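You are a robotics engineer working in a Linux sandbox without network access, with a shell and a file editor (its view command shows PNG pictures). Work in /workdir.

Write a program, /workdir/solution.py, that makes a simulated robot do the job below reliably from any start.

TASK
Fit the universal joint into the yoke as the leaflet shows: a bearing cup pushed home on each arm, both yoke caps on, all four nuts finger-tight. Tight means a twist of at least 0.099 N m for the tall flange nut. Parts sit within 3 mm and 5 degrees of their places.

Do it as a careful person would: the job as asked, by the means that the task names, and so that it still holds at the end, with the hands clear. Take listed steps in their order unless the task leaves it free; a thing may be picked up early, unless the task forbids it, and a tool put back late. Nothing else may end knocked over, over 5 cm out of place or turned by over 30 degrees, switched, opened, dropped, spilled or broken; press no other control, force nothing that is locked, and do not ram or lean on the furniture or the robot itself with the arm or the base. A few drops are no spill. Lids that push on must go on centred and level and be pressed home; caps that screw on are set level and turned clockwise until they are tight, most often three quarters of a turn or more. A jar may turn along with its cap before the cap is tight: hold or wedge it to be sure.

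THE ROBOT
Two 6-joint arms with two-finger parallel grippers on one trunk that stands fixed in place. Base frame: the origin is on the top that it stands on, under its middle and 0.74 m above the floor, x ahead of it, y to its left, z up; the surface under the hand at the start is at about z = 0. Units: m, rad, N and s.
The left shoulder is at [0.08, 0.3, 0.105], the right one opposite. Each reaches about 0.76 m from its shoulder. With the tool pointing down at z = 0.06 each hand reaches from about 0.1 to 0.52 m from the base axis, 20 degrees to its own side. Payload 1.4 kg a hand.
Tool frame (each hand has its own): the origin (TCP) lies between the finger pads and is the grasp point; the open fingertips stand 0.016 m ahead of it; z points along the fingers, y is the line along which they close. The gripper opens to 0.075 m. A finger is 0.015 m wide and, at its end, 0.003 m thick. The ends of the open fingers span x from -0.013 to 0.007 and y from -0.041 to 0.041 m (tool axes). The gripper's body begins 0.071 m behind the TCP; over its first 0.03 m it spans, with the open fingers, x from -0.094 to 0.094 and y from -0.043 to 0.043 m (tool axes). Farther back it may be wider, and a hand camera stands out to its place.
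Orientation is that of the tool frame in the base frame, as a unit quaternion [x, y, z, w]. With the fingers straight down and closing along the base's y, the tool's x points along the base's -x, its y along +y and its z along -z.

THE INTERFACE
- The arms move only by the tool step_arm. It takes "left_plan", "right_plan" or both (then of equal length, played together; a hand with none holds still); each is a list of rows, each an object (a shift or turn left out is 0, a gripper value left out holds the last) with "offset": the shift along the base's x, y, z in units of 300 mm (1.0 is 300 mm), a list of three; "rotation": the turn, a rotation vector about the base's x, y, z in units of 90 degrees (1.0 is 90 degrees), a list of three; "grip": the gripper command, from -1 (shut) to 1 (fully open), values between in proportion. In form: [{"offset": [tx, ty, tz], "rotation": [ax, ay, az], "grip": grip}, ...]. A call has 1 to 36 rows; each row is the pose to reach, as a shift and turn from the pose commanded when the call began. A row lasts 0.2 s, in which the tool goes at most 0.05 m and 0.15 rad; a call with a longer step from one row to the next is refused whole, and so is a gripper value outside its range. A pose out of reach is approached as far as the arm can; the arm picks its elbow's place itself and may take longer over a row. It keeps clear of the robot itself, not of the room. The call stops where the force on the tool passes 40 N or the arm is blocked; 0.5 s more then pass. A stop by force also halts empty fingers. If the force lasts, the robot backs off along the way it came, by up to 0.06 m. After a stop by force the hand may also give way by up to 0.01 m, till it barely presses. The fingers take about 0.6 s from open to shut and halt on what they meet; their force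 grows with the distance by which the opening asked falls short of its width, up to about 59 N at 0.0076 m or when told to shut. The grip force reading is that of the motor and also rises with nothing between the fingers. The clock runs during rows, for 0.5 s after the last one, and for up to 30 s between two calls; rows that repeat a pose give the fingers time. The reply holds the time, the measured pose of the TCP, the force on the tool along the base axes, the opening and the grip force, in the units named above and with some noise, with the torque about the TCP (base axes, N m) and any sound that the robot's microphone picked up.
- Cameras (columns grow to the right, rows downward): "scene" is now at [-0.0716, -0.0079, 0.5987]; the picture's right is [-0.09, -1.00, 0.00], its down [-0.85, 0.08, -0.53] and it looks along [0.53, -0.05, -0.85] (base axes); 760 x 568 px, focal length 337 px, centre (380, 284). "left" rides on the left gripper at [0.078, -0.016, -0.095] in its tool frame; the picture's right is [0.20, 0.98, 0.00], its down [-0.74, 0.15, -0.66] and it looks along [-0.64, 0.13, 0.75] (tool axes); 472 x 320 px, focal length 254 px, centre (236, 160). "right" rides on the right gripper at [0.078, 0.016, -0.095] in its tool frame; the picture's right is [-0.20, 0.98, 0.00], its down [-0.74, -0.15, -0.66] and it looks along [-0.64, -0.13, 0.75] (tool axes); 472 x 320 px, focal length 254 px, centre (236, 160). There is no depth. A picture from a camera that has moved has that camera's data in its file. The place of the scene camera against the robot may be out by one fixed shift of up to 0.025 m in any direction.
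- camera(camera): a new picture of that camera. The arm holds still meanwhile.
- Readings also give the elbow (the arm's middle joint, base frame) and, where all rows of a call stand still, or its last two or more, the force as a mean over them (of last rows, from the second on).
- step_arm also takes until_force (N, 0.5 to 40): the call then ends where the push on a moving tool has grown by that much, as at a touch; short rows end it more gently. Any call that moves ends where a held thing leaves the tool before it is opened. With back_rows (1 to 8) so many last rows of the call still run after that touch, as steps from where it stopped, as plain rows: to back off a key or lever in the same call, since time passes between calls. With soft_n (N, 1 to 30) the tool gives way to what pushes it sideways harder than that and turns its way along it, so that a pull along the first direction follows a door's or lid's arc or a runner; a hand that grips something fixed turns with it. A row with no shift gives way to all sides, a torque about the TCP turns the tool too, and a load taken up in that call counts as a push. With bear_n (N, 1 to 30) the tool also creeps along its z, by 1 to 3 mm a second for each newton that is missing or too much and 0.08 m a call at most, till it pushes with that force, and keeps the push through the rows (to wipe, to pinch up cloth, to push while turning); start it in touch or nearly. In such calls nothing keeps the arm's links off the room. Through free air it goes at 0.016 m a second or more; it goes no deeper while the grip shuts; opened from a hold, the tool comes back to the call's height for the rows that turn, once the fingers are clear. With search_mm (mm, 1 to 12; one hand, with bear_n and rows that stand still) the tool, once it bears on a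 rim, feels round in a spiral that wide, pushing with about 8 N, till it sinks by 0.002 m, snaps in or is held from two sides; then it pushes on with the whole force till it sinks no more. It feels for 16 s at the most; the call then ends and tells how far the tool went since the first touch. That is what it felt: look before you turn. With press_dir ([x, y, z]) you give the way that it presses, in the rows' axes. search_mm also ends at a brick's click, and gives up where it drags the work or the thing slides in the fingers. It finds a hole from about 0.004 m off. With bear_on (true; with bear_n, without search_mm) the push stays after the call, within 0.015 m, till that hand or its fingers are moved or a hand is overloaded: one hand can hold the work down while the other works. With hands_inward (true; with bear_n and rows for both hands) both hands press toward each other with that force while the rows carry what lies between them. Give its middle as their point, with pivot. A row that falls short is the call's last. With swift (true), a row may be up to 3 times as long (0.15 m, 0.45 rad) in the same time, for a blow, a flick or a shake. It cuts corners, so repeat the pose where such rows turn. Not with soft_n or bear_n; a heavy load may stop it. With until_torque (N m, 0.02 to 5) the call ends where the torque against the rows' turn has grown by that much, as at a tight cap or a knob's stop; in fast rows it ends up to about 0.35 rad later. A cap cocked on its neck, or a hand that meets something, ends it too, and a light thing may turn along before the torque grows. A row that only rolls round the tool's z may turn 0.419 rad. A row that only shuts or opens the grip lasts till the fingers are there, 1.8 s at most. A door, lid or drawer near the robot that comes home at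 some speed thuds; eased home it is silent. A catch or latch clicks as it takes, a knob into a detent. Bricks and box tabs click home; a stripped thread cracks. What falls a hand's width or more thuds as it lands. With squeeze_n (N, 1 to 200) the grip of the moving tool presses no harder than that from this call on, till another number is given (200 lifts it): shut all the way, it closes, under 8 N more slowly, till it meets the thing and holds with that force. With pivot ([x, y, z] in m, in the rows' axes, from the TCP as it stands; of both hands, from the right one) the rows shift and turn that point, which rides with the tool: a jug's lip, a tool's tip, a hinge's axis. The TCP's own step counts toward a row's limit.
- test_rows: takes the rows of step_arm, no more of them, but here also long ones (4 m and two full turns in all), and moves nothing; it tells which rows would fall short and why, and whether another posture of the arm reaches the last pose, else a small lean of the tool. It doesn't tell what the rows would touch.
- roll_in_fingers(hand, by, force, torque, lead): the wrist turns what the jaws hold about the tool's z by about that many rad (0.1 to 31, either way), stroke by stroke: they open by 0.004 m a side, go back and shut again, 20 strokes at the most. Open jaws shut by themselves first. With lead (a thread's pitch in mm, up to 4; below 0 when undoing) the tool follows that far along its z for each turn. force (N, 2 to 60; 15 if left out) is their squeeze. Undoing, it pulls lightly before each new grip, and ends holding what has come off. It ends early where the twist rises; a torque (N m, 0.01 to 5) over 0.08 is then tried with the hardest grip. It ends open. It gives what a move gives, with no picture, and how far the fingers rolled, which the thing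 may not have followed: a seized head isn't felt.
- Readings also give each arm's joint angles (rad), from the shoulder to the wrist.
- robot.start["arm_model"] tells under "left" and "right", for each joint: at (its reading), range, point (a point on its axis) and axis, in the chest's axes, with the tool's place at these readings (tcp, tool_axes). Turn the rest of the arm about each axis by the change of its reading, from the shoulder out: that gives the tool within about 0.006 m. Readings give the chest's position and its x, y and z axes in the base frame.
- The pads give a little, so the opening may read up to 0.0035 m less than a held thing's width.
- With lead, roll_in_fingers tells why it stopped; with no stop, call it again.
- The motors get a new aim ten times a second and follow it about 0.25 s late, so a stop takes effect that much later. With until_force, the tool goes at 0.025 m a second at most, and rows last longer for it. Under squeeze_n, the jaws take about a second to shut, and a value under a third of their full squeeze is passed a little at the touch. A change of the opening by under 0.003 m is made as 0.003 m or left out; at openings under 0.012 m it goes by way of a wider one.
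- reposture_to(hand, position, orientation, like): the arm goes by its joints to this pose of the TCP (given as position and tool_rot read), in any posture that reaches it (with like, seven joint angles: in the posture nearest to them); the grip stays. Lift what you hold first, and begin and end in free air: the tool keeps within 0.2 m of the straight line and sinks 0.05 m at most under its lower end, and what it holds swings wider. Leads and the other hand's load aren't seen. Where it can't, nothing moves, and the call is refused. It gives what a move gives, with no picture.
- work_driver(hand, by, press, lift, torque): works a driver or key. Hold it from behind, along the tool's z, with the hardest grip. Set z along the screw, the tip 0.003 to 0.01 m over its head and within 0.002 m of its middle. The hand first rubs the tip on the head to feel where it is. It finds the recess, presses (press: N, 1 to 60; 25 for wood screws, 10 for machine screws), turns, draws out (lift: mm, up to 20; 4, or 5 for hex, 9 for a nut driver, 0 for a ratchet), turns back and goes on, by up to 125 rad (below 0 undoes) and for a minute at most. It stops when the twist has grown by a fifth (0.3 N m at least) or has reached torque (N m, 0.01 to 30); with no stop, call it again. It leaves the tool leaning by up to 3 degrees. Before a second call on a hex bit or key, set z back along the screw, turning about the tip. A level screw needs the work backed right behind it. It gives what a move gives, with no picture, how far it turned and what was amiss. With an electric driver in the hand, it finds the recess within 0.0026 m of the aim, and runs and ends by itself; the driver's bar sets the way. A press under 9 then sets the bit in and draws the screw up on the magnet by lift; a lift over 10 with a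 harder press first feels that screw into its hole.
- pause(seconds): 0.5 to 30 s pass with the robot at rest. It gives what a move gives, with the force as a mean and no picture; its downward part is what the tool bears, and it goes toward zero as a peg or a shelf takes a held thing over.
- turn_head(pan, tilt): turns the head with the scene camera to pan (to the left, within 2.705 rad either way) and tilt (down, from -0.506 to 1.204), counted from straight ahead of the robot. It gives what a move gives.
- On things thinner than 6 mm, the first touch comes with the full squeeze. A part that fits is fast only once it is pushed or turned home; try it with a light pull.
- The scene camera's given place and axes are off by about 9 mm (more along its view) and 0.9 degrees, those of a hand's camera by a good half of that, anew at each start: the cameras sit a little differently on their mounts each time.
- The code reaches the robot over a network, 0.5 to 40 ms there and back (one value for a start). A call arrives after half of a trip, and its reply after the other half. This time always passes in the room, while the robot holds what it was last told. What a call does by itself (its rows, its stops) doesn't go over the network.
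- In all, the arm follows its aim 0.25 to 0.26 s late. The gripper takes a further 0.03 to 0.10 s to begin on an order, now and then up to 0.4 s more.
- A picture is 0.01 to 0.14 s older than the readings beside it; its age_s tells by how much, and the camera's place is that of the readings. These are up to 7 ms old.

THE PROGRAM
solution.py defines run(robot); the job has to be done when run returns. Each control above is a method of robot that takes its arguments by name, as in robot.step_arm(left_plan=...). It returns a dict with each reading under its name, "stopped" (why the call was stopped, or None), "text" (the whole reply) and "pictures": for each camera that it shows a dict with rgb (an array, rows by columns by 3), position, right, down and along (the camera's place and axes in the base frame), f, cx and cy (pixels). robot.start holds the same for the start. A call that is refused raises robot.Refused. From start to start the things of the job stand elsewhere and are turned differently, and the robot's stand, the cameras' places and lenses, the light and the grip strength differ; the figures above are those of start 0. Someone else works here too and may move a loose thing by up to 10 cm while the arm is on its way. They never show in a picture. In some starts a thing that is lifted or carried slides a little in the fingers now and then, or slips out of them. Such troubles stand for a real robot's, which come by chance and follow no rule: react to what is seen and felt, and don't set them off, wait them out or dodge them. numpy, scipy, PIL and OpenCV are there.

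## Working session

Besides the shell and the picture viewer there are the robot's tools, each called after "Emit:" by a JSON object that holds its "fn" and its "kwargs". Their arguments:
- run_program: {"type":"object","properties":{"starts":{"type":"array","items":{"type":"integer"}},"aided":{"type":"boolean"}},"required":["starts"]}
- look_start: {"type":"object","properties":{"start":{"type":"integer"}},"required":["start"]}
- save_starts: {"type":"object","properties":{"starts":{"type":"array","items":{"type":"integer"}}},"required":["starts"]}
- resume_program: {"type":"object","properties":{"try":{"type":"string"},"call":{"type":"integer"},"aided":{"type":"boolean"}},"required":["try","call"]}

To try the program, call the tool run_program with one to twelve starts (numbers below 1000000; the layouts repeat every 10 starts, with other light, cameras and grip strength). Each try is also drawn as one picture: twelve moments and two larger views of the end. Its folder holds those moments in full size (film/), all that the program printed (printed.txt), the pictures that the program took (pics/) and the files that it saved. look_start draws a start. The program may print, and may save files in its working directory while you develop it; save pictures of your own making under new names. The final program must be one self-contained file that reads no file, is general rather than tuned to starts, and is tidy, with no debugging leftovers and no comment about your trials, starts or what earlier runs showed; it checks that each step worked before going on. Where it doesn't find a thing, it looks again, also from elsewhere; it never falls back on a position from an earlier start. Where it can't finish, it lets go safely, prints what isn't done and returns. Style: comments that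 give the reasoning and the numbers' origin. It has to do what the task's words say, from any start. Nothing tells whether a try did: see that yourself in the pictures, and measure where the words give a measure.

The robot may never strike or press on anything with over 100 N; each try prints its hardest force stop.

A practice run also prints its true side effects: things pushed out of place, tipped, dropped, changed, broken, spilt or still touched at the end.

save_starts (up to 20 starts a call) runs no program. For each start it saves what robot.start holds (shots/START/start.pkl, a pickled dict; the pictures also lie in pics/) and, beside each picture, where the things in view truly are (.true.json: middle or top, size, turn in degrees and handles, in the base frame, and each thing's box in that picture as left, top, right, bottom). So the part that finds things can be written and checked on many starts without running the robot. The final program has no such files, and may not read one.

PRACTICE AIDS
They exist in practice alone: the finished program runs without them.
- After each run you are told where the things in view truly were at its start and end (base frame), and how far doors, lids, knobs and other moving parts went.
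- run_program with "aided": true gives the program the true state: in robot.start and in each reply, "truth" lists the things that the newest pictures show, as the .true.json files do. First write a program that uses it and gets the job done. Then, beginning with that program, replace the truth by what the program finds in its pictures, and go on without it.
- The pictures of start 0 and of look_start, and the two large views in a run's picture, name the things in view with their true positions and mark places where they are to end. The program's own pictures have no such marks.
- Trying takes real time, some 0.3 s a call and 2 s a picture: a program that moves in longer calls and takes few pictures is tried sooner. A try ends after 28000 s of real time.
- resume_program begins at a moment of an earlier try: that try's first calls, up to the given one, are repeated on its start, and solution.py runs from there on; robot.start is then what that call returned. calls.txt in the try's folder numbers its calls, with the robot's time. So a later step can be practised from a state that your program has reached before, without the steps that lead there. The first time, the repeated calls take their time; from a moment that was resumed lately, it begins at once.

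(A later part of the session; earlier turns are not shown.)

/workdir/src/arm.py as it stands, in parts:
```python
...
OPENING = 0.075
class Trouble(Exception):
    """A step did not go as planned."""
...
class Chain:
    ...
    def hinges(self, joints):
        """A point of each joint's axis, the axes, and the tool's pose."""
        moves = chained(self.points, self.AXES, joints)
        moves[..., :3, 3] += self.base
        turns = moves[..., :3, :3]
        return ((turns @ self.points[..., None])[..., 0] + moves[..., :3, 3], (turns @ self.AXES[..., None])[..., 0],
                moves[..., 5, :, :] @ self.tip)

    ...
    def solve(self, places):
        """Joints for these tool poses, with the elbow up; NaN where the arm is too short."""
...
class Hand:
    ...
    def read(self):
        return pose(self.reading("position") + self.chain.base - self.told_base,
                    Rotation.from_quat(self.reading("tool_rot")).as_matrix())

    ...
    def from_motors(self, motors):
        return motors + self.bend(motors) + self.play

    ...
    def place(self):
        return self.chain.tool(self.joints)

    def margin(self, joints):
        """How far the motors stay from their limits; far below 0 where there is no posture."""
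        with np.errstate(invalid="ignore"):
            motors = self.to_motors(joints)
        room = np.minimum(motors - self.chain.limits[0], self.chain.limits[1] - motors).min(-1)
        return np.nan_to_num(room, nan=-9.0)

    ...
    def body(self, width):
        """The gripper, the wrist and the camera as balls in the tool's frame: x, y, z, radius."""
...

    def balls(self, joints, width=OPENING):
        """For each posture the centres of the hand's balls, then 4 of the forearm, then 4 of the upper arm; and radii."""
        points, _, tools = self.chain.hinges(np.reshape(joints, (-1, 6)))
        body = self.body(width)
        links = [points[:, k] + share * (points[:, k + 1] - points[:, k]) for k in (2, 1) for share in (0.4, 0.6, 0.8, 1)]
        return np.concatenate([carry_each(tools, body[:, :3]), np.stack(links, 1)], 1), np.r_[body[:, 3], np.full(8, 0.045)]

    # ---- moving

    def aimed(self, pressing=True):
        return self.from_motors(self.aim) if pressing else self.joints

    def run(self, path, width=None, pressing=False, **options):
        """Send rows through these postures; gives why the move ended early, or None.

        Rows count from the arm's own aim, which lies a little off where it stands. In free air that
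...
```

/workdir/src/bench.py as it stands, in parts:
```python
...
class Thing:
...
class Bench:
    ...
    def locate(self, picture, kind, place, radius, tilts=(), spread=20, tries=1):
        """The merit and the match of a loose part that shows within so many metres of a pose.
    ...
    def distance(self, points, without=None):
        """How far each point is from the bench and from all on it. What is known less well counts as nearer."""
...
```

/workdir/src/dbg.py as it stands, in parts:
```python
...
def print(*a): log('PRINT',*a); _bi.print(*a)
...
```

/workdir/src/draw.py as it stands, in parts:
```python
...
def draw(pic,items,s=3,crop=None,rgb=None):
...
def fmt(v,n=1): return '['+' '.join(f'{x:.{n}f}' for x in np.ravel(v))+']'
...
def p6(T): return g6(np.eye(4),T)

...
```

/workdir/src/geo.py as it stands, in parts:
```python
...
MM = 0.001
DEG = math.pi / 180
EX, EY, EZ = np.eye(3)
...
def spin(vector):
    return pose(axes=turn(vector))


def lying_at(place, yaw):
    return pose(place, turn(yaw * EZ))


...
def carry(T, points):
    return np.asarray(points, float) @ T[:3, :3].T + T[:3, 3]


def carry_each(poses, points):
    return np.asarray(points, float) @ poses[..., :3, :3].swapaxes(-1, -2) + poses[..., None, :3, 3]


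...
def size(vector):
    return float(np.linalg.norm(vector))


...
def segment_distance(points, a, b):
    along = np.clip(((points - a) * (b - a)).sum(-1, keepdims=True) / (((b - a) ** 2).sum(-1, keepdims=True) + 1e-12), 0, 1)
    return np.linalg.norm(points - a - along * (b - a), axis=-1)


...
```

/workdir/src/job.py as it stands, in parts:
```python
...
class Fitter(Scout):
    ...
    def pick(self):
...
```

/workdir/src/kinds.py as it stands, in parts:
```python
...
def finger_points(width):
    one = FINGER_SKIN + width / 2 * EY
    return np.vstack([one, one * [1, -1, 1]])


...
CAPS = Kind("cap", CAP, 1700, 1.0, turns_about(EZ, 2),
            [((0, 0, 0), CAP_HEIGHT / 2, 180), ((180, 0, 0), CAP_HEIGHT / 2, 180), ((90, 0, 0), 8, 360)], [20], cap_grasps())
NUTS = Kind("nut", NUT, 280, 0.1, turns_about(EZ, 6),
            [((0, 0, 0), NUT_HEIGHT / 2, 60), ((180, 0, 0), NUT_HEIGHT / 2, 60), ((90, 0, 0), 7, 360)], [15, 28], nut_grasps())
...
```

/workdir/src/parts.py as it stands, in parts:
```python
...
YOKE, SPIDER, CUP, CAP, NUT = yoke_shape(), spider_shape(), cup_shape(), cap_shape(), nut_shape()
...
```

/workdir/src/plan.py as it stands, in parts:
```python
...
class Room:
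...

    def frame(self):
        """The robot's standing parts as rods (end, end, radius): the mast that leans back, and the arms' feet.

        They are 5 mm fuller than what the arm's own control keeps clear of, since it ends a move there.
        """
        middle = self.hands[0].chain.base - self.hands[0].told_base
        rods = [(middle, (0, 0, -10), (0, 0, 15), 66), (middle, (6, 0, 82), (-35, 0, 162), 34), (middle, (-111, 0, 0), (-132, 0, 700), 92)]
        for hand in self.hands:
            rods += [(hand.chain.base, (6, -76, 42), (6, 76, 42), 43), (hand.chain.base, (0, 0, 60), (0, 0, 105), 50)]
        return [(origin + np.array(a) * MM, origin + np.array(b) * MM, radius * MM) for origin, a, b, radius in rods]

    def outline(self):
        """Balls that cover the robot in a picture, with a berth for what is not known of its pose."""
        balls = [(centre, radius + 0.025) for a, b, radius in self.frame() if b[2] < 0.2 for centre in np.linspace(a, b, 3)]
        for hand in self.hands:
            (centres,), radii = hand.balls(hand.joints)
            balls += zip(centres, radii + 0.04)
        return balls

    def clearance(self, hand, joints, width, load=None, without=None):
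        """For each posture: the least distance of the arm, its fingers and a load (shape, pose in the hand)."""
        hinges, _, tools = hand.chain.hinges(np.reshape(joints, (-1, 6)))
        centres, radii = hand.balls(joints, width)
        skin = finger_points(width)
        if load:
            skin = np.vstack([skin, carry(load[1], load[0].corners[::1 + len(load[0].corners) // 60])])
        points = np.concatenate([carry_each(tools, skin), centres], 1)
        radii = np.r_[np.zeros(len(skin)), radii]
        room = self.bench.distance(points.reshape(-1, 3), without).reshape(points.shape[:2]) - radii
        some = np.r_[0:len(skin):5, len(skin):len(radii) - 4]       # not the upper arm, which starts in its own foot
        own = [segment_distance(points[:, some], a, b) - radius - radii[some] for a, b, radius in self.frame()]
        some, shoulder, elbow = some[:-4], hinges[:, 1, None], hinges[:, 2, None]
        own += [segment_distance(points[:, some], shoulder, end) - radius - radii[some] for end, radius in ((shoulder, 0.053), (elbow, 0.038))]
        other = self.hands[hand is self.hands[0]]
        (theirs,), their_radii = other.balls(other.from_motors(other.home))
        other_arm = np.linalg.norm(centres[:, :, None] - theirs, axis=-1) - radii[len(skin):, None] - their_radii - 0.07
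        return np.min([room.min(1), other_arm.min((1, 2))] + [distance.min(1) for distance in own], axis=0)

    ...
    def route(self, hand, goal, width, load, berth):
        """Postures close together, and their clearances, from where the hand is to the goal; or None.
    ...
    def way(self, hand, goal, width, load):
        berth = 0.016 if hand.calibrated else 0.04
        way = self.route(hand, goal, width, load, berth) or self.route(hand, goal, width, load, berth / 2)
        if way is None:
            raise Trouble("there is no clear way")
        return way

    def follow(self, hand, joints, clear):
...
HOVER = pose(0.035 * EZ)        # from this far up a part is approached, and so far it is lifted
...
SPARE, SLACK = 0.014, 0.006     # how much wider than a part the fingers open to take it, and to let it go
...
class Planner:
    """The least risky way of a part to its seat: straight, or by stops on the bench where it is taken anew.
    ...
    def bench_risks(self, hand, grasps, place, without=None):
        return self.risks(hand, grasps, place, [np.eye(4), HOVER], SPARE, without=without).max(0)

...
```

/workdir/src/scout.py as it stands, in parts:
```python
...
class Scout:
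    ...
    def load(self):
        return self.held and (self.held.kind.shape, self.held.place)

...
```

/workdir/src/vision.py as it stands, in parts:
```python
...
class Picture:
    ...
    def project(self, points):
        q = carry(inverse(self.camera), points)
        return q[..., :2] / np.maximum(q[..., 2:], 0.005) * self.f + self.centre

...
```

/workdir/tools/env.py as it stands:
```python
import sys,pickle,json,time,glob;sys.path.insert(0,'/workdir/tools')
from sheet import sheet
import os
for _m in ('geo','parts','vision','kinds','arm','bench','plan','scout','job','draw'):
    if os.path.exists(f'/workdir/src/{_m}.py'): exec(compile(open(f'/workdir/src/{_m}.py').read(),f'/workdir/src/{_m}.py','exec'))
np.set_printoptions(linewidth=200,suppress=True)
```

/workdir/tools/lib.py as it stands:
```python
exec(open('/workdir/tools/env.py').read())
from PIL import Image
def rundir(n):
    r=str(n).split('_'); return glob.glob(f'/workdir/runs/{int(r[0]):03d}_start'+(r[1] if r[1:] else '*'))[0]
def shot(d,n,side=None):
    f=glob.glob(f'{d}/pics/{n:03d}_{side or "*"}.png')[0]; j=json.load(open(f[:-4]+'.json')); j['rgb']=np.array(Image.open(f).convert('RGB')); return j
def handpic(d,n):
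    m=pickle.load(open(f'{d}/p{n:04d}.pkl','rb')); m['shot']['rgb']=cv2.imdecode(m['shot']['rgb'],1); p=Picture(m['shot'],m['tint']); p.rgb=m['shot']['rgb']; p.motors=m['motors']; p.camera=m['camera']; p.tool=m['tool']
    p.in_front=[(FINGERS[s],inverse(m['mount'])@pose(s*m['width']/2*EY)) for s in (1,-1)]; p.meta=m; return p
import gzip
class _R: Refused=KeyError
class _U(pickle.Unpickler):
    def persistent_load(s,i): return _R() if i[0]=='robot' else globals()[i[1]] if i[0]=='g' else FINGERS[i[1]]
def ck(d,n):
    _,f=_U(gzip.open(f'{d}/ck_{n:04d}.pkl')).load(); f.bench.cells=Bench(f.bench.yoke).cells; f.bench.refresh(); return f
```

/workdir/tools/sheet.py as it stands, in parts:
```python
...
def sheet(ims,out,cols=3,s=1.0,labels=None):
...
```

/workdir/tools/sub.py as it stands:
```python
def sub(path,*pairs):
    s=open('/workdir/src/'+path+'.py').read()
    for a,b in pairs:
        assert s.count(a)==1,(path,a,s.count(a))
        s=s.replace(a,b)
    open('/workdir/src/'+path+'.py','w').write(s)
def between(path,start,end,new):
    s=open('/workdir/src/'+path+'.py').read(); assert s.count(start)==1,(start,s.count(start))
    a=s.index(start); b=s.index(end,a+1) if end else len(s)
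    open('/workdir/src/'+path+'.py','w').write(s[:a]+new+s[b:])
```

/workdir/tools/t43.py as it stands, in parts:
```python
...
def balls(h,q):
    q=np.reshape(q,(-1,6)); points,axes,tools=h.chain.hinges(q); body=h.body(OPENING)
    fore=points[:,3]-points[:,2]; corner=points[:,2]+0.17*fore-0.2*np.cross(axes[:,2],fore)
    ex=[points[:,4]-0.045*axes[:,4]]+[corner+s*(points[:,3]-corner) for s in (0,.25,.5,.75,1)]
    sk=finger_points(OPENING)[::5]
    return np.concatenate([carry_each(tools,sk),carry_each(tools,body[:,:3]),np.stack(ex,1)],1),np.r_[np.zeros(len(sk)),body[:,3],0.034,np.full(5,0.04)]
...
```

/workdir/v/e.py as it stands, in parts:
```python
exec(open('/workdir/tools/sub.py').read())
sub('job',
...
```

```bash
cd /workdir; cp -r src old/src035; cat tools/t14.py; python3 - <<'E'
exec(open('/workdir/tools/sub.py').read())
between('plan','    def frame(self):','    def outline(self):','''    def frame(self, hand):
        """The robot's standing parts as rods (end, end, radius): the mast with its foot, and the arms' feet.

        They are 5 to 10 mm fuller than they look, since the arm's own control ends a move about there.
        """
        middle = hand.chain.base - hand.told_base
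        rods = [(middle, (0, 0, -10), (0, 0, 30), 62), (middle, (-4, 0, 40), (-4, 0, 83), 47), (middle, (0, 0, 104), (-160, 0, 560), 28)]
        for foot in (middle + one.told_base for one in self.hands):
            rods += [(foot, (6, -76, 42), (6, 76, 42), 43), (foot, (0, 0, 60), (0, 0, 105), 50)]
        return [(origin + np.array(a) * MM, origin + np.array(b) * MM, radius * MM) for origin, a, b, radius in rods]

''')
sub('plan',("in self.frame() if b[2]","in self.frame(self.hands[0]) if b[2]"),("for a, b, radius in self.frame()]","for a, b, radius in self.frame(hand)]"),
("        some, shoulder, elbow = some[:-4],","        some, shoulder, elbow = some[:-7],"),
("""        way = self.route(hand, goal, width, load, berth) or self.route(hand, goal, width, load, berth / 2)
        if way is None:
            raise Trouble("there is no clear way")
        return way
""","""        for share in (1, 0.5, 0.25):
            way = self.route(hand, goal, width, load, share * berth)
            if way:
                return way
        raise Trouble("there is no clear way")
"""))
between('arm','    def balls(self','    # ---- moving','''    def balls(self, joints, width=OPENING):
        """For each posture the centres of the hand's balls, then 7 of the forearm, then 4 of the upper arm; and radii.

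        The forearm runs 60 mm beside the elbow, and the housing of the wrist's motor stands out by 110 mm.
        """
        points, axes, tools = self.chain.hinges(np.reshape(joints, (-1, 6)))
        body, (_, shoulder, elbow, end, wrist, _) = self.body(width), points.swapaxes(0, 1)
        corner = elbow + 0.17 * (end - elbow) - 0.2 * np.cross(axes[:, 2], end - elbow)
        links = [*(wrist - out * axes[:, 4] for out in (0.04, 0.083)), *np.linspace(corner, end, 5), *np.linspace(shoulder, elbow, 6)[2:]]
        return (np.concatenate([carry_each(tools, body[:, :3]), np.stack(links, 1)], 1),
                np.r_[body[:, 3], 0.032, 0.032, np.full(9, 0.043)])

''')
E
cat > tools/t44.py <<'E'
exec(open('/workdir/tools/lib.py').read())
d=rundir('35_13'); f=ck(d,686); f.hands[1].link.now.update(ck(d,680).link.now)
th=[t for t in f.bench.loose if t.kind is CAPS][0]
for h in f.hands:
    P=Planner(f.room,f.goal,f.seat); r=P.bench_risks(h,CAPS.grasps,th.place,th); print(h.side,np.sort(r.ravel())[:8],np.isfinite(r).sum())
c=P.pick(th); print(c.cost,c.hand.side,p6(c.grasp),fmt(c.hand.chain.solve(th.place@c.grasp)/DEG))
E
python3 tools/t44.py
```

```text
# offline planner test with true places
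exec(open('/workdir/tools/env.py').read())
class R:
    Refused=KeyError
    def step_arm(s,**k): return dict(stopped=None,text='')
def true_thing(x,sh):
    k={k.name:k for k in KINDS}.get(x['name'].split()[-1])
    if k is None or 'leaflet' in x['name']: return None
    c=np.array(x['centre'])+np.r_[sh,0]
    T=lying_at(c,x['yaw']*DEG)
    if k is CUPS: T=T@spin(math.pi/2*EZ)
    if k is NUTS and x['tilt']>45: T=T@spin(-math.pi/2*EX)
    return Thing(k,T)
def setup(n):
  st=pickle.load(open(f'shots/{n}/start.pkl','rb')); r=R(); r.start=st; f=Fitter(r)
  f.head_picture=lambda pan: Picture(st['pictures']['scene'])
  f.survey(); b=f.bench; f.goals=list(plan_of_work(b.yoke))
  tr=json.load(open(glob.glob(f'shots/{n}/pics/*scene*.true.json')[0]))['things']
  sh=b.yoke[:2,3]-pickle.load(open('v/lay.pkl','rb'))[n%10][:2,3]
  b.labels[(b.labels==UNSEEN)&b.top]=GREEN
  for x in tr:
    t=true_thing(x,sh)
    if t: b.enter(t)
  b.labels[b.labels>=DARK]=GREEN;b.refresh()
  for h in f.hands: h.calibrated=True; h.chain.base=h.told_base+np.r_[sh,0]
  return f
def desc(T): 
    z=T[:3,2]; return f'{fmt(T[:3,3]*1e3,0)} lean {math.acos(-0.999999*z[2])/DEG:.0f}'
if __name__=='__main__':
 for n in eval(sys.argv[1]):
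  f=setup(n); b=f.bench; print('== start',n)
  for g in f.goals:
    known=[t for t in b.loose if t.kind is g.kind]
    if not known: print(g.name,'none'); g.thing=Thing(g.kind,g.seat); b.fitted.append(g.thing); continue
    thing=min(known,key=lambda t:size(t.place[:3,3]-b.yoke[:3,3]))
    t=time.time(); f.goal=g; P=Planner(f.room,g,f.seat); txt=f'{g.name[4:]:28s} {fmt(thing.place[:3,3]*1e3,0)} direct '+fmt([P.direct[h].min() for h in f.hands])
    for k in range(5):
        c=P.pick(thing)
        if not np.isfinite(c.cost): txt+=' NO PICK'; b.loose.remove(thing); break
        txt+=f' | {c.hand.side[0]} {c.cost:.1f} w{c.width*1e3:.0f} lean{math.acos(-0.999999*(thing.place@c.grasp)[2,2])/DEG:.0f}'
        b.loose.remove(thing)
        d=P.put(c.hand,c.grasp,c.width,False)
        if not np.isfinite(d.cost): txt+=' NO PUT'; break
        if d.short is not None: txt+=f' seat {d.cost:.1f} short {d.short*1e3:.0f} lean{math.acos(-0.999999*(g.seat@d.place@c.grasp)[2,2])/DEG:.0f}'; break
        thing=Thing(g.kind,g.kind.at_rest(d.place)); txt+=f' stop {d.cost:.1f} {fmt(thing.place[:3,3]*1e3,0)}'; b.loose.append(thing)
    g.thing=Thing(g.kind,g.seat); b.fitted.append(g.thing)
    if g.kind is NUTS: txt+=' strokes '+' '.join(f'{s.cost:.1f}/{(s.short or 0)/DEG:.0f}' for s in (f.stroke(h,g.thing) for h in f.hands))
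    print(txt,f'{time.time()-t:.1f}s',flush=True)
right [inf inf inf inf inf inf inf inf] 0
left [inf inf inf inf inf inf inf inf] 0
inf right [0.0 0.0 18.3 0.0 180.0 0.0] [92.2 64.0 29.0 87.1 0.0 14.6]
```

```bash
cd /workdir; cat >> tools/lib.py <<'E'
def parts(room,hand,joints,width,load=None,without=None):
    self=room
    hinges, _, tools = hand.chain.hinges(np.reshape(joints, (-1, 6)))
    centres, radii = hand.balls(joints, width); skin = finger_points(width)
    if load: skin = np.vstack([skin, carry(load[1], load[0].corners[::1 + len(load[0].corners) // 60])])
    points = np.concatenate([carry_each(tools, skin), centres], 1); radii = np.r_[np.zeros(len(skin)), radii]
    rm = self.bench.distance(points.reshape(-1, 3), without).reshape(points.shape[:2]) - radii
    some = np.r_[0:len(skin):5, len(skin):len(radii) - 4]
    own = [segment_distance(points[:, some], a, b) - radius - radii[some] for a, b, radius in self.frame(hand)]
    some, shoulder, elbow = some[:-7], hinges[:, 1, None], hinges[:, 2, None]
    own += [segment_distance(points[:, some], shoulder, end) - radius - radii[some] for end, radius in ((shoulder, 0.053), (elbow, 0.038))]
    other = self.hands[hand is self.hands[0]]
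    (theirs,), their_radii = other.balls(other.from_motors(other.home))
    other_arm = np.linalg.norm(centres[:, :, None] - theirs, axis=-1) - radii[len(skin):, None] - their_radii
    return np.array([rm[:,:len(skin)].min(1),rm[:,len(skin):].min(1), other_arm.min((1, 2))] + [distance.min(1) for distance in own]).T*1e3
PARTS='fingers body other foot knuckle mast Rplate Rpost Lplate Lpost shoulder upper'
def why(f,th,spare=SPARE,top=8):
    print(PARTS)
    for h in f.hands:
        G=th.kind.grasps; holds=(th.place@th.kind.symmetries@G.poses[:,None]); W=np.broadcast_to(G.widths[:,None],holds.shape[:2]).ravel(); holds=holds.reshape(-1,4,4)
        q=h.chain.solve(holds); q2=h.chain.solve(HOVER@holds); ok=(np.minimum(h.margin(q),h.margin(q2))>0.05)&(holds[:,2,2]<-0.45)&(abs(holds[:,2,1])<0.55); rows=[]
        for w in np.unique(W):
            s=ok&(W==w)
            if s.any(): rows+=list(zip(np.minimum(parts(f.room,h,q[s],min(w+spare,OPENING),without=th),parts(f.room,h,q2[s],min(w+spare,OPENING),without=th)),q[s],W[s]))
        rows.sort(key=lambda r:-r[0].min()); print(h.side,len(rows))
        for c,qq,w in rows[:top]: print('  ',fmt(c,0),fmt(qq/DEG,0),w)
E
cat > tools/t44.py <<'E'
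exec(open('/workdir/tools/lib.py').read())
d=rundir('35_13'); f=ck(d,686)
th=[t for t in f.bench.loose if t.kind is CAPS][0]; why(f,th); print([fmt(h.home/DEG) for h in f.hands])
E
python3 tools/t44.py
```

```text
fingers body other foot knuckle mast Rplate Rpost Lplate Lpost shoulder upper
right 100
   [8 26 32 -7 -4 15 234 244 -7 28 275 202] [95 31 89 30 8 15] 0.016
   [9 56 -2 14 -8 5 231 251 8 27 266 172] [94 42 69 60 3 16] 0.016
   [11 48 13 4 -10 8 231 248 3 27 269 194] [94 36 79 46 6 16] 0.016
   [6 44 1 8 1 20 241 249 -10 14 281 194] [94 39 75 47 5 15] 0.016
   [6 23 34 -10 -7 12 231 243 -6 30 273 202] [95 31 91 29 8 15] 0.016
   [7 56 1 11 -11 2 228 250 10 30 263 174] [94 41 70 59 3 16] 0.016
   [10 46 16 1 -13 5 228 248 6 30 266 195] [94 35 80 45 6 16] 0.016
   [6 46 -3 11 5 24 244 250 -13 10 284 193] [94 40 74 47 5 15] 0.016
left 137
   [0 4 440 45 55 75 293 358 -9 39 18 33] [-145 10 141 59 -28 39] 0.066
   [2 6 438 44 54 74 292 357 -11 38 17 32] [-145 9 141 59 -28 40] 0.066
   [1 12 434 44 52 71 289 355 -11 36 15 30] [-141 -1 144 57 -23 48] 0.066
   [-7 24 350 50 61 78 252 309 -12 47 25 40] [-58 4 139 59 21 -41] 0.066
   [-6 23 349 49 60 76 251 308 -12 46 24 39] [-58 3 139 59 21 -42] 0.066
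   [-6 4 364 51 66 83 257 321 -13 53 31 46] [-54 15 135 62 25 -34] 0.066
   [-8 6 364 50 64 81 257 320 -13 51 29 44] [-54 14 136 62 25 -35] 0.066
   [-8 -12 359 51 67 85 257 326 -13 53 33 47] [-52 24 132 67 29 -28] 0.066
['[-39.9 24.8 72.7 82.1 -0.5 0.4]', '[-10.2 -9.6 73.8 87.2 2.4 -10.4]']
```

```bash
cd /workdir; grep -n "PRINT" runs/035_start10/log.txt | cut -c1-200; grep -n "find nut\|   pick nut\|identify\|> achieve" runs/035_start10/log.txt | cut -c1-220 | sed -n '1,200p' | grep -A200 "first nut"
```

```text
166:[78] PRINT Working on the cup of the first saddle: the cup is no longer where it was.
1662:[722] PRINT Working on the third nut: there is no clear way.
1675:[725] PRINT Working on the third nut: the nut is no longer where it was.
1960:[888] PRINT Working on the fourth nut: the nut is no longer where it was.
2005:[904] PRINT Working on the fourth nut: there is no way to take the nut.
2061:[925] PRINT Working on the fourth nut: there is no clear way.
2092:[935] PRINT Working on the fourth nut: there is no way to take the nut.
2284:[1010] PRINT Stopped: no nut is to be found.
2287:[1011] PRINT Not done: the fourth nut.
1226:[440] > achieve the first nut t=781.1 real=864
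1228:[440]    find nut [204.3 -109.0 0.0] -> nut[297.9 -368.8 14.5 0.0 0.0 1.8] truth [9 3 0] y149.0 t0 (0.0s) 
1229:[440]    pick nut[297.9 -368.8 14.5 0.0 0.0 1.8] truth [9 3 0] y149.0 t0 -> Choice(0.6 right w=0.013000000000000001 short=None grasp[-3.8 -6.6 12.1 -81.0 140.4 14.3]) (0.1s) 
1233:[443]    identify  [297.9 -368.8 14.5] -> nut[300.0 -370.6 14.5 0.0 0.0 -0.9] truth [7 5 0] y149.0 t0 (3.4s) 
1454:[589] > achieve the second nut t=1017.8 real=1173
1462:[592]    identify  [135.5 -135.3 8.0] ->  (3.4s) 
1469:[595]    identify  [383.4 -226.2 8.0] -> nut[384.9 -226.5 6.5 0.0 0.0 4.5] truth [3 5 0] y94.0 t0 (3.4s) 
1471:[595]    find nut [204.3 -109.0 0.0] -> nut[384.9 -226.5 6.5 0.0 0.0 4.5] truth [3 5 0] y94.0 t0 (17.0s) 
1472:[595]    pick nut[384.9 -226.5 6.5 0.0 0.0 4.5] truth [3 5 0] y94.0 t0 -> Choice(0.7 right w=0.013000000000000001 short=None grasp[1.3 0.0 14.5 0.0 170.0 0.0]) (0.1s) 
1477:[598]    identify  [384.9 -226.5 6.5] -> nut[381.7 -227.7 6.5 0.0 0.0 5.1] truth [7 7 0] y94.0 t0 (3.4s) 
1647:[716] > achieve the third nut t=1247.7 real=1472
1655:[719]    identify  [136.5 -134.4 8.0] -> nut[136.2 -133.3 9.3 70.2 -38.2 -23.6] truth [2 1 -2] y134.0 t90 (3.4s) 
1657:[719]    find nut [204.3 -109.0 0.0] -> nut[136.2 -133.3 9.3 70.2 -38.2 -23.6] truth [2 1 -2] y134.0 t90 (4.3s) 
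1658:[719]    pick nut[136.2 -133.3 9.3 70.2 -38.2 -23.6] truth [2 1 -2] y134.0 t90 -> Choice(7.1 left w=0.015 short=None grasp[0.0 13.0 0.2 76.6 76.6 -64.3]) (0.5s) 
1664:[722]    find nut [204.3 -109.0 0.0] -> nut[136.2 -133.3 9.3 70.2 -38.2 -23.6] truth [2 1 -2] y134.0 t90 (0.0s) 
1665:[722]    pick nut[136.2 -133.3 9.3 70.2 -38.2 -23.6] truth [2 1 -2] y134.0 t90 -> Choice(8.1 left w=0.015 short=None grasp[0.0 12.6 5.0 69.3 69.3 -69.3]) (0.5s) 
1670:[725]    identify  [136.2 -133.3 9.3] ->  (2.8s) 
1683:[728]    identify  [138.0 -131.8 8.0] ->  (3.4s) 
1692:[731]    identify  [230.2 -299.1 8.0] ->  (4.3s) 
1700:[735]    identify  [362.0 -37.3 8.0] -> nut[359.8 -37.2 6.5 0.0 0.0 3.0] truth [4 4 0] y90.0 t0 (3.5s) 
1702:[735]    find nut [136.2 -133.3 0.0] -> nut[359.8 -37.2 6.5 0.0 0.0 3.0] truth [4 4 0] y90.0 t0 (18.1s) 
1703:[735]    pick nut[359.8 -37.2 6.5 0.0 0.0 3.0] truth [4 4 0] y90.0 t0 -> Choice(0.7 right w=0.013000000000000001 short=None grasp[-0.5 -0.9 14.5 -81.0 140.4 14.3]) (0.1s) 
1708:[738]    identify  [359.8 -37.2 6.5] -> nut[362.6 -36.9 6.5 0.0 0.0 0.6] truth [2 4 0] y90.0 t0 (3.7s) 
1929:[877] > achieve the fourth nut t=1560.3 real=1871
1937:[880]    identify  [224.0 -309.9 8.0] ->  (4.4s) 
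1944:[882]    identify  [136.7 -132.5 8.0] -> nut[136.4 -133.6 9.6 81.1 0.5 -69.2] truth [2 2 -3] y134.0 t90 (3.4s) 
1946:[882]    find nut [204.3 -109.0 0.0] -> nut[136.4 -133.6 9.6 81.1 0.5 -69.2] truth [2 2 -3] y134.0 t90 (14.8s) 
1947:[882]    pick nut[136.4 -133.6 9.6 81.1 0.5 -69.2] truth [2 2 -3] y134.0 t90 -> Choice(8.5 left w=0.015 short=None grasp[-10.9 6.3 5.0 23.5 87.8 -23.5]) (0.5s) 
1955:[888]    identify  [136.4 -133.6 9.6] ->  (2.6s) 
1968:[891]    identify  [136.9 -135.5 8.0] ->  (3.3s) 
1976:[894]    identify  [269.9 -253.1 8.0] ->  (4.4s) 
1983:[898]    identify  [242.4 -276.9 8.0] ->  (4.4s) 
1988:[900]    identify  [383.4 -422.3 8.0] ->  (4.5s) 
1994:[902]    identify  [428.6 -346.9 8.0] ->  (4.3s) 
2001:[904]    identify  [139.7 -126.0 8.0] -> nut[136.4 -132.7 8.0 77.7 -49.3 -18.7] truth [2 1 -1] y134.0 t90 (3.9s) 
2003:[904]    find nut [136.4 -133.6 0.0] -> nut[136.4 -132.7 8.0 77.7 -49.3 -18.7] truth [2 1 -1] y134.0 t90 (35.0s) 
2004:[904]    pick nut[136.4 -132.7 8.0 77.7 -49.3 -18.7] truth [2 1 -1] y134.0 t90 -> Choice(inf right w=0.013000000000000001 short=None grasp[0.0 0.0 13.5 0.0 180.0 0.0]) (0.5s) 
2011:[906]    identify  [324.0 -281.3 8.0] ->  (4.3s) 
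2017:[908]    identify  [253.9 -258.6 8.0] ->  (4.3s) 
2025:[912]    identify  [140.8 -128.6 8.0] ->  (3.9s) 
2031:[914]    identify  [234.6 -280.5 8.0] ->  (3.9s) 
2038:[916]    identify  [336.0 -77.0 8.0] ->  (3.5s) 
2044:[918]    identify  [344.0 -291.0 8.0] ->  (3.5s) 
2051:[922]    identify  [477.6 -345.3 8.0] ->  (3.6s) 
2058:[925]    identify  [135.5 -132.8 8.0] ->  (3.3s) 
2068:[927]    identify  [136.0 -133.3 8.0] ->  (3.5s) 
2075:[929]    identify  [221.1 -309.1 8.0] ->  (4.3s) 
2081:[933]    identify  [372.8 -316.0 8.0] ->  (4.1s) 
2088:[935]    identify  [139.1 -125.9 8.0] -> nut[136.4 -132.8 8.0 77.0 -50.0 -19.1] truth [2 1 -1] y134.0 t90 (3.9s) 
2090:[935]    find nut [136.4 -132.7 0.0] -> nut[136.4 -132.8 8.0 77.0 -50.0 -19.1] truth [2 1 -1] y134.0 t90 (28.4s) 
2091:[935]    pick nut[136.4 -132.8 8.0 77.0 -50.0 -19.1] truth [2 1 -1] y134.0 t90 -> Choice(inf right w=0.013000000000000001 short=None grasp[0.0 0.0 13.5 0.0 180.0 0.0]) (0.5s) 
2099:[937]    identify  [140.0 -126.4 8.0] ->  (3.9s) 
2106:[939]    identify  [136.0 -132.0 8.0] ->  (3.9s) 
2114:[943]    identify  [341.6 -280.4 8.0] ->  (4.1s) 
2119:[945]    identify  [428.8 -329.3 8.0] ->  (4.3s) 
2124:[947]    identify  [390.3 -421.1 8.0] ->  (4.2s) 
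2131:[949]    identify  [148.0 -30.7 8.0] ->  (3.5s) 
2139:[953]    identify  [224.0 -308.7 8.0] ->  (4.4s) 
2146:[955]    identify  [262.9 -255.4 8.0] ->  (4.5s) 
2153:[957]    identify  [230.5 -116.3 8.0] ->  (1.7s) 
2158:[959]    identify  [375.0 -306.0 8.0] ->  (4.5s) 
2166:[963]    identify  [254.0 -118.0 8.0] ->  (1.8s) 
2172:[965]    identify  [278.0 -249.0 8.0] ->  (4.7s) 
2178:[967]    identify  [419.3 -364.0 8.0] ->  (4.5s) 
2184:[969]    identify  [322.2 -282.2 8.0] ->  (4.6s) 
2191:[973]    identify  [229.4 -288.8 8.0] ->  (4.1s) 
2197:[975]    identify  [158.0 -442.0 8.0] ->  (3.8s) 
2203:[977]    identify  [377.1 -420.2 8.0] ->  (3.9s) 
2210:[979]    identify  [281.0 -236.8 8.0] ->  (4.3s) 
2218:[983]    identify  [188.0 -184.0 8.0] ->  (3.9s) 
2224:[985]    identify  [244.5 -272.0 8.0] ->  (4.4s) 
2230:[987]    identify  [370.8 -296.4 8.0] ->  (4.4s) 
2236:[989]    identify  [405.6 -319.7 8.0] ->  (4.7s) 
2242:[993]    identify  [522.0 -338.0 8.0] ->  (4.5s) 
2249:[996]    identify  [383.0 355.5 8.0] ->  (4.5s) 
2254:[998]    identify  [340.4 292.8 8.0] ->  (4.7s) 
2259:[1000]    identify  [340.4 292.8 8.0] ->  (3.7s) 
2266:[1004]    identify  [236.3 196.9 8.0] ->  (4.3s) 
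2273:[1007]    identify  [444.2 -352.2 8.0] ->  (4.2s) 
2282:[1010]    identify  [140.5 -132.7 8.0] ->  (3.8s) 
```

```bash
cd /workdir; cat > tools/around.py <<'E'
exec(open('/workdir/tools/lib.py').read())
# around.py run 'n,n' 'x,y,z mm' cols halfsize scale
d=rundir(sys.argv[1]); pt=np.array(eval(sys.argv[3]))*MM; r=int(sys.argv[5]); s=float(sys.argv[6]); ims=[]; lab=[]
for n in eval('['+sys.argv[2]+']'):
    p=handpic(d,n); c=p.project(pt).astype(int)+r; im=np.pad(p.rgb,((r,r),(r,r),(0,0)))[max(c[1]-r,0):c[1]+r,max(c[0]-r,0):c[0]+r]
    ims.append(cv2.resize(im,(int(2*r*s),)*2,interpolation=cv2.INTER_CUBIC)); lab.append(f'{n} d{size(p.camera[:3,3]-pt)*1e3:.0f}')
sheet(ims,'/workdir/v/a.png',int(sys.argv[4]),1,lab)
E
python3 tools/around.py 35_10 592,719,725,728,882,888,891,904,912,925,927,935 136,-133,7 4 45 4
```

```text
(no output)
```

View /workdir/v/a.png

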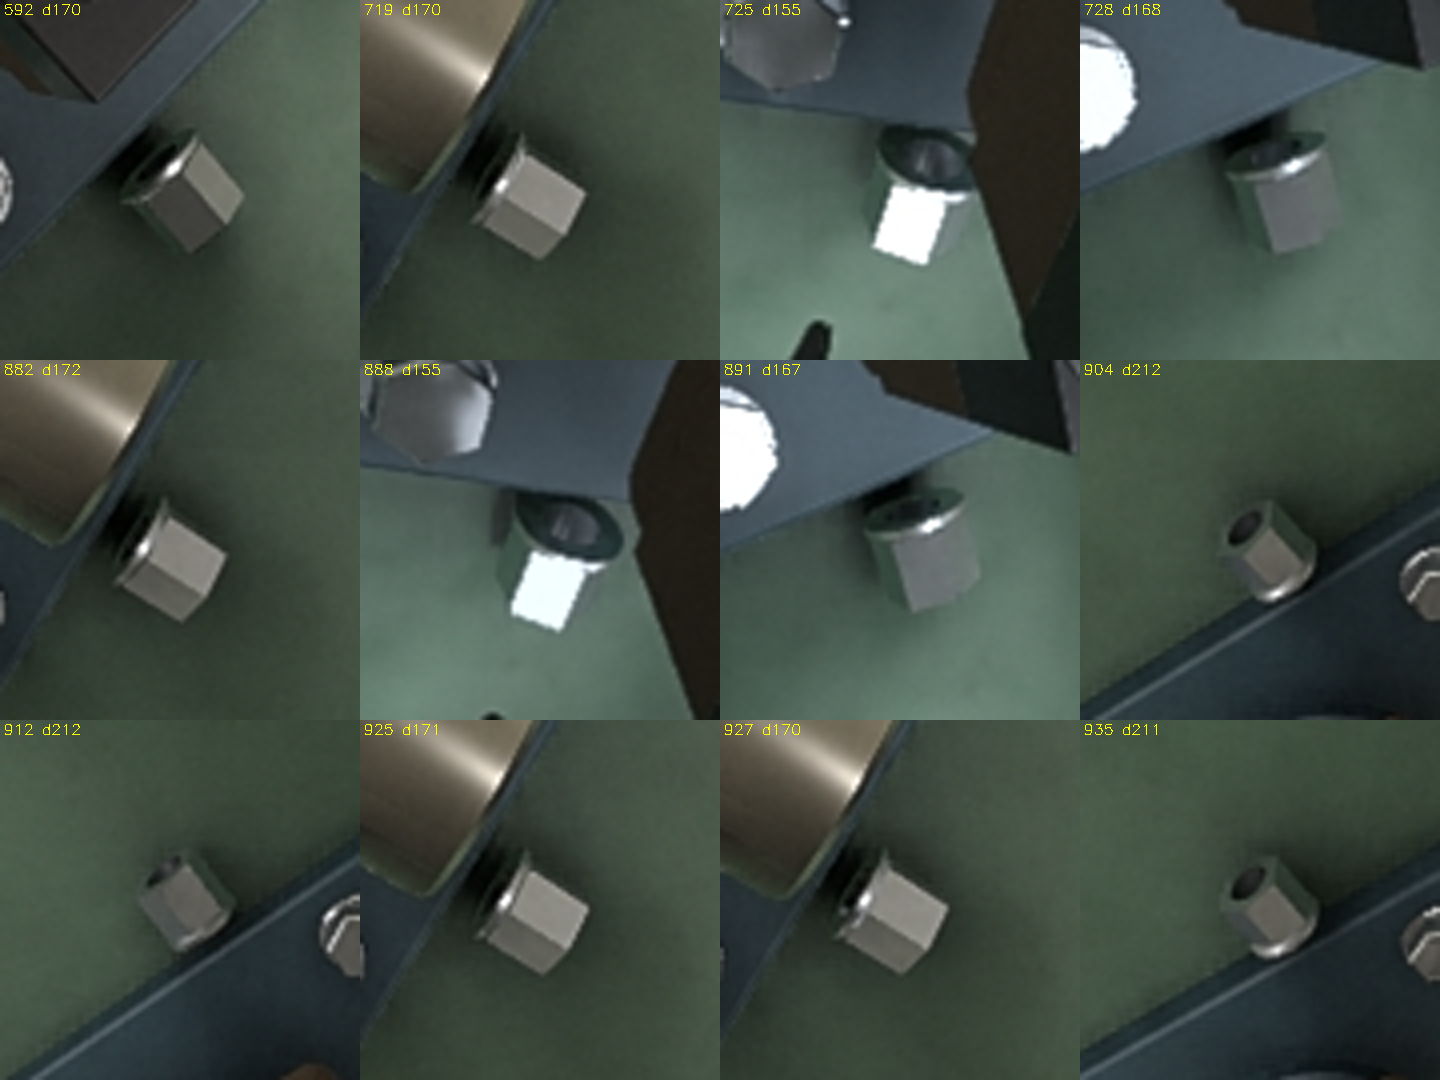

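```bash
cd /workdir; cat > tools/t46.py <<'E'
exec(open('/workdir/tools/lib.py').read())
d=rundir('35_10'); f=ck(d,877); b=f.bench; b.loose=[]; ims=[];lab=[]
for n in (592,719,725,728,882,888,891,904,912,925,927,935):
    p=handpic(d,n); res=[]
    for roll in range(0,60,10):
      for tilt in (0,8):
        r=[b.locate(p,NUTS,lying_at((0.137,-0.132,0.007),yaw*DEG)@spin((90+tilt)*DEG*EX)@spin(roll*DEG*EZ),0.005) for yaw in (-55,-45,-35)]
        m=max(r,key=lambda r:r[0]); res.append((m[0],roll,tilt,m[1]))
    res.sort(key=lambda r:-r[0]); m=res[0][3]; m0=[r for r in res if r[1]==0 and r[2]==0][0]
    print(n,[(round(a,2),r,t) for a,r,t,_ in res[:4]],'plain',round(m0[0],2),round(m0[3].share,2),p6(m.place))
    c=p.project(m.place[:3,3]).astype(int); ims.append(draw(p,[(NUT,m.place)],6,(c[0]-28,c[1]-28,c[0]+28,c[1]+28),p.rgb)); lab.append(str(n))
sheet(ims,'v/a.png',4,1,lab)
th=Thing(NUTS,lying_at((0.1365,-0.133,0.007),-46*DEG)@spin(90*DEG*EX)); why(f,th)
E
python3 tools/t46.py
```

```text
592 [(1.18, 20, 0), (1.12, 30, 0), (1.12, 40, 0), (1.06, 20, 8)] plain 0.97 0.78 [134.0 -132.7 7.0 76.0 -49.5 -20.5]
719 [(1.17, 10, 0), (1.13, 20, 0), (1.12, 20, 8), (1.12, 10, 8)] plain 1.1 0.77 [133.4 -129.7 6.6 79.9 -44.5 -29.8]
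725 [(0.94, 20, 0), (0.91, 30, 0), (0.8, 10, 0), (0.79, 20, 8)] plain 0.78 0.61 [137.8 -134.1 9.3 74.1 -52.6 -24.0]
728 [(0.86, 20, 8), (0.83, 30, 8), (0.82, 40, 0), (0.82, 40, 8)] plain 0.76 0.58 [136.6 -136.2 7.7 83.7 -51.7 -17.3]
882 [(1.21, 20, 0), (1.2, 10, 0), (1.13, 20, 8), (1.13, 10, 8)] plain 1.13 0.79 [133.1 -129.7 6.0 75.1 -51.0 -22.4]
888 [(0.84, 20, 0), (0.79, 10, 0), (0.78, 30, 0), (0.77, 20, 8)] plain 0.73 0.63 [136.4 -134.8 8.6 74.4 -52.2 -23.6]
891 [(0.85, 40, 0), (0.82, 50, 0), (0.81, 40, 8), (0.81, 30, 8)] plain 0.76 0.62 [136.9 -137.9 6.4 70.5 -56.0 2.4]
904 [(1.27, 20, 0), (1.13, 20, 8), (1.1, 40, 0), (1.1, 30, 0)] plain 1.05 0.8 [136.2 -133.0 7.9 75.8 -49.7 -20.7]
912 [(1.15, 20, 0), (1.06, 30, 0), (1.04, 20, 8), (1.01, 0, 0)] plain 1.01 0.74 [134.6 -132.9 7.3 76.5 -48.6 -19.5]
925 [(1.2, 20, 8), (1.16, 20, 0), (1.15, 10, 8), (1.14, 10, 0)] plain 1.11 0.79 [135.2 -130.4 7.5 81.4 -56.1 -21.7]
927 [(1.15, 20, 0), (1.11, 20, 8), (1.1, 10, 0), (1.07, 10, 8)] plain 1.06 0.76 [134.1 -130.4 6.3 75.0 -51.1 -22.5]
935 [(1.25, 20, 0), (1.14, 20, 8), (1.13, 30, 0), (1.11, 10, 0)] plain 1.02 0.73 [135.3 -132.3 7.9 76.2 -49.1 -20.0]
fingers body other foot knuckle mast Rplate Rpost Lplate Lpost shoulder upper
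right 82
   [-6 -6 300 118 127 143 3 19 274 331 -1 14] [56 -16 142 44 2 12] 0.015
   [-7 -5 222 76 64 65 8 57 172 219 37 51] [79 2 133 54 30 35] 0.013000000000000001
   [-7 -6 224 76 61 65 8 55 174 220 35 49] [79 2 133 55 30 35] 0.013000000000000001
   [-5 -8 297 118 127 143 4 22 273 330 1 16] [56 -15 141 44 2 12] 0.015
   [-8 -3 220 75 66 66 10 59 171 217 39 53] [78 3 132 55 30 34] 0.013000000000000001
   [-5 1 234 69 48 48 -10 42 188 233 21 36] [83 -5 139 48 35 35] 0.013000000000000001
   [-5 -11 294 118 127 144 6 24 272 329 4 19] [56 -14 141 44 2 12] 0.015
   [-6 -11 217 76 78 79 29 73 162 210 52 64] [75 9 126 61 25 35] 0.013000000000000001
left 83
   [3 4 -2 123 132 102 14 44 252 250 312 165] [-81 51 54 74 0 55] 0.015
   [2 -4 29 124 131 120 33 59 260 251 306 184] [-77 44 66 64 9 58] 0.015
   [-4 25 68 80 74 54 6 49 227 240 266 204] [-88 30 97 29 -20 52] 0.013000000000000001
   [-4 18 71 81 73 56 11 55 224 239 263 205] [-88 29 99 28 -19 52] 0.013000000000000001
   [-4 13 89 78 73 64 27 66 226 233 266 206] [-85 24 107 19 -10 56] 0.013000000000000001
   [-5 22 69 81 74 55 8 52 226 240 265 204] [-88 30 98 29 -20 52] 0.013000000000000001
   [-5 -0 112 77 76 75 47 85 221 221 252 203] [-81 20 114 11 0 60] 0.013000000000000001
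   [-4 3 -5 123 132 99 11 40 251 250 314 163] [-81 52 53 75 0 55] 0.015
```

View /workdir/v/a.png

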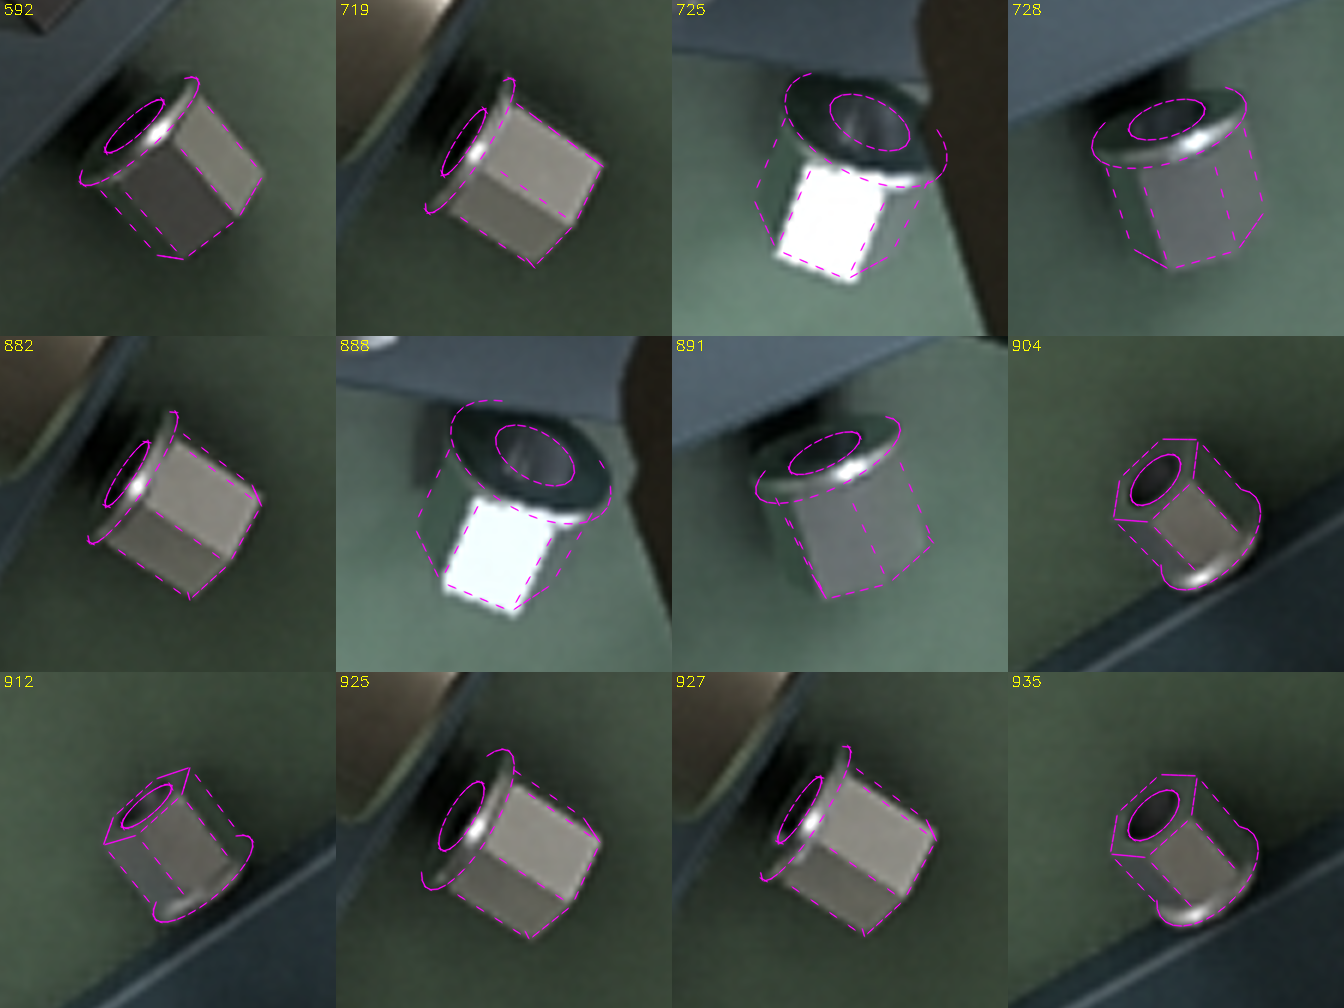

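```bash
cd /workdir; grep -h "turn " runs/03[45]*/log.txt | sed 's/.* w=\([0-9.]*\) .*/\1/' | sort -n | uniq -c; python3 - <<'E'
import json,glob
for n in range(10):
    T={}
    for j in range(4):
      for fn in glob.glob(f'/workdir/shots/{n+10*j}/pics/*.true.json'):
        for t in json.load(open(fn))['things']:
            k=t['name'].split()[-1]
            if k in('nut','cap','spider'): T[(k,round(t['centre'][0],2),round(t['centre'][1],2))]=t
    print(n,' | '.join(f"{k[0]} {t['centre'][0]*1e3:.0f},{t['centre'][1]*1e3:.0f},{t['centre'][2]*1e3:.0f}"+(f" t{t['tilt']} y{t['yaw']}" if t['tilt']>3 else '') for k,t in sorted(T.items())))
E
```

```text
    148 12.2
     16 12.4
      4 12.5
      1 13.5
      4 13.6
      5 13.8
      3 14.0
0 cap 175,160,10 | cap 217,90,10 | nut 159,-143,7 t90 y134.0 | nut 328,-377,15 | nut 385,-44,7 | nut 409,-232,7 | spider 285,7,12
1 cap 106,-170,10 | cap 116,1,10 | nut 183,-212,7 | nut 275,-183,7 t93 y37.0 | nut 305,-409,7 | nut 592,-270,7 | spider 214,40,12
2 cap 148,163,10 | cap 359,48,10 | nut 259,-197,7 | nut 280,-380,7 | nut 327,-86,17 | nut 363,-105,7 | spider 154,6,12
3 cap 34,156,10 | cap 312,-79,10 | nut 216,-48,7 | nut 308,-444,7 | nut 397,-172,7 | nut 546,-309,7 | spider 191,-350,12
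4 cap 222,80,10 | cap 413,262,10 | nut 142,-447,7 | nut 161,-52,7 | nut 365,-203,7 | nut 389,-2,7 | spider 175,176,12
5 cap 165,318,10 | cap 436,-45,10 | nut 160,-241,7 | nut 175,-97,7 | nut 262,-219,15 | nut 372,-138,7 | spider 314,206,12
6 cap 72,119,10 | cap 107,-103,10 | nut -37,-474,7 | nut 263,-353,15 | nut 315,-289,7 | nut 355,-232,7 | spider 347,-18,12
7 cap 340,368,10 | cap 427,235,10 | nut 96,1,7 | nut 158,-233,15 | nut 281,-237,7 | nut 303,-163,7 | spider 194,236,12
8 cap 398,244,10 | cap 418,123,10 | nut 114,-43,7 | nut 129,-229,7 | nut 183,-73,7 | nut 411,-178,7 | spider 407,-25,12
9 cap 182,176,10 | cap 409,51,10 | nut 132,-164,7 | nut 199,-201,7 | nut 352,-221,7 | spider 357,-38,12
```

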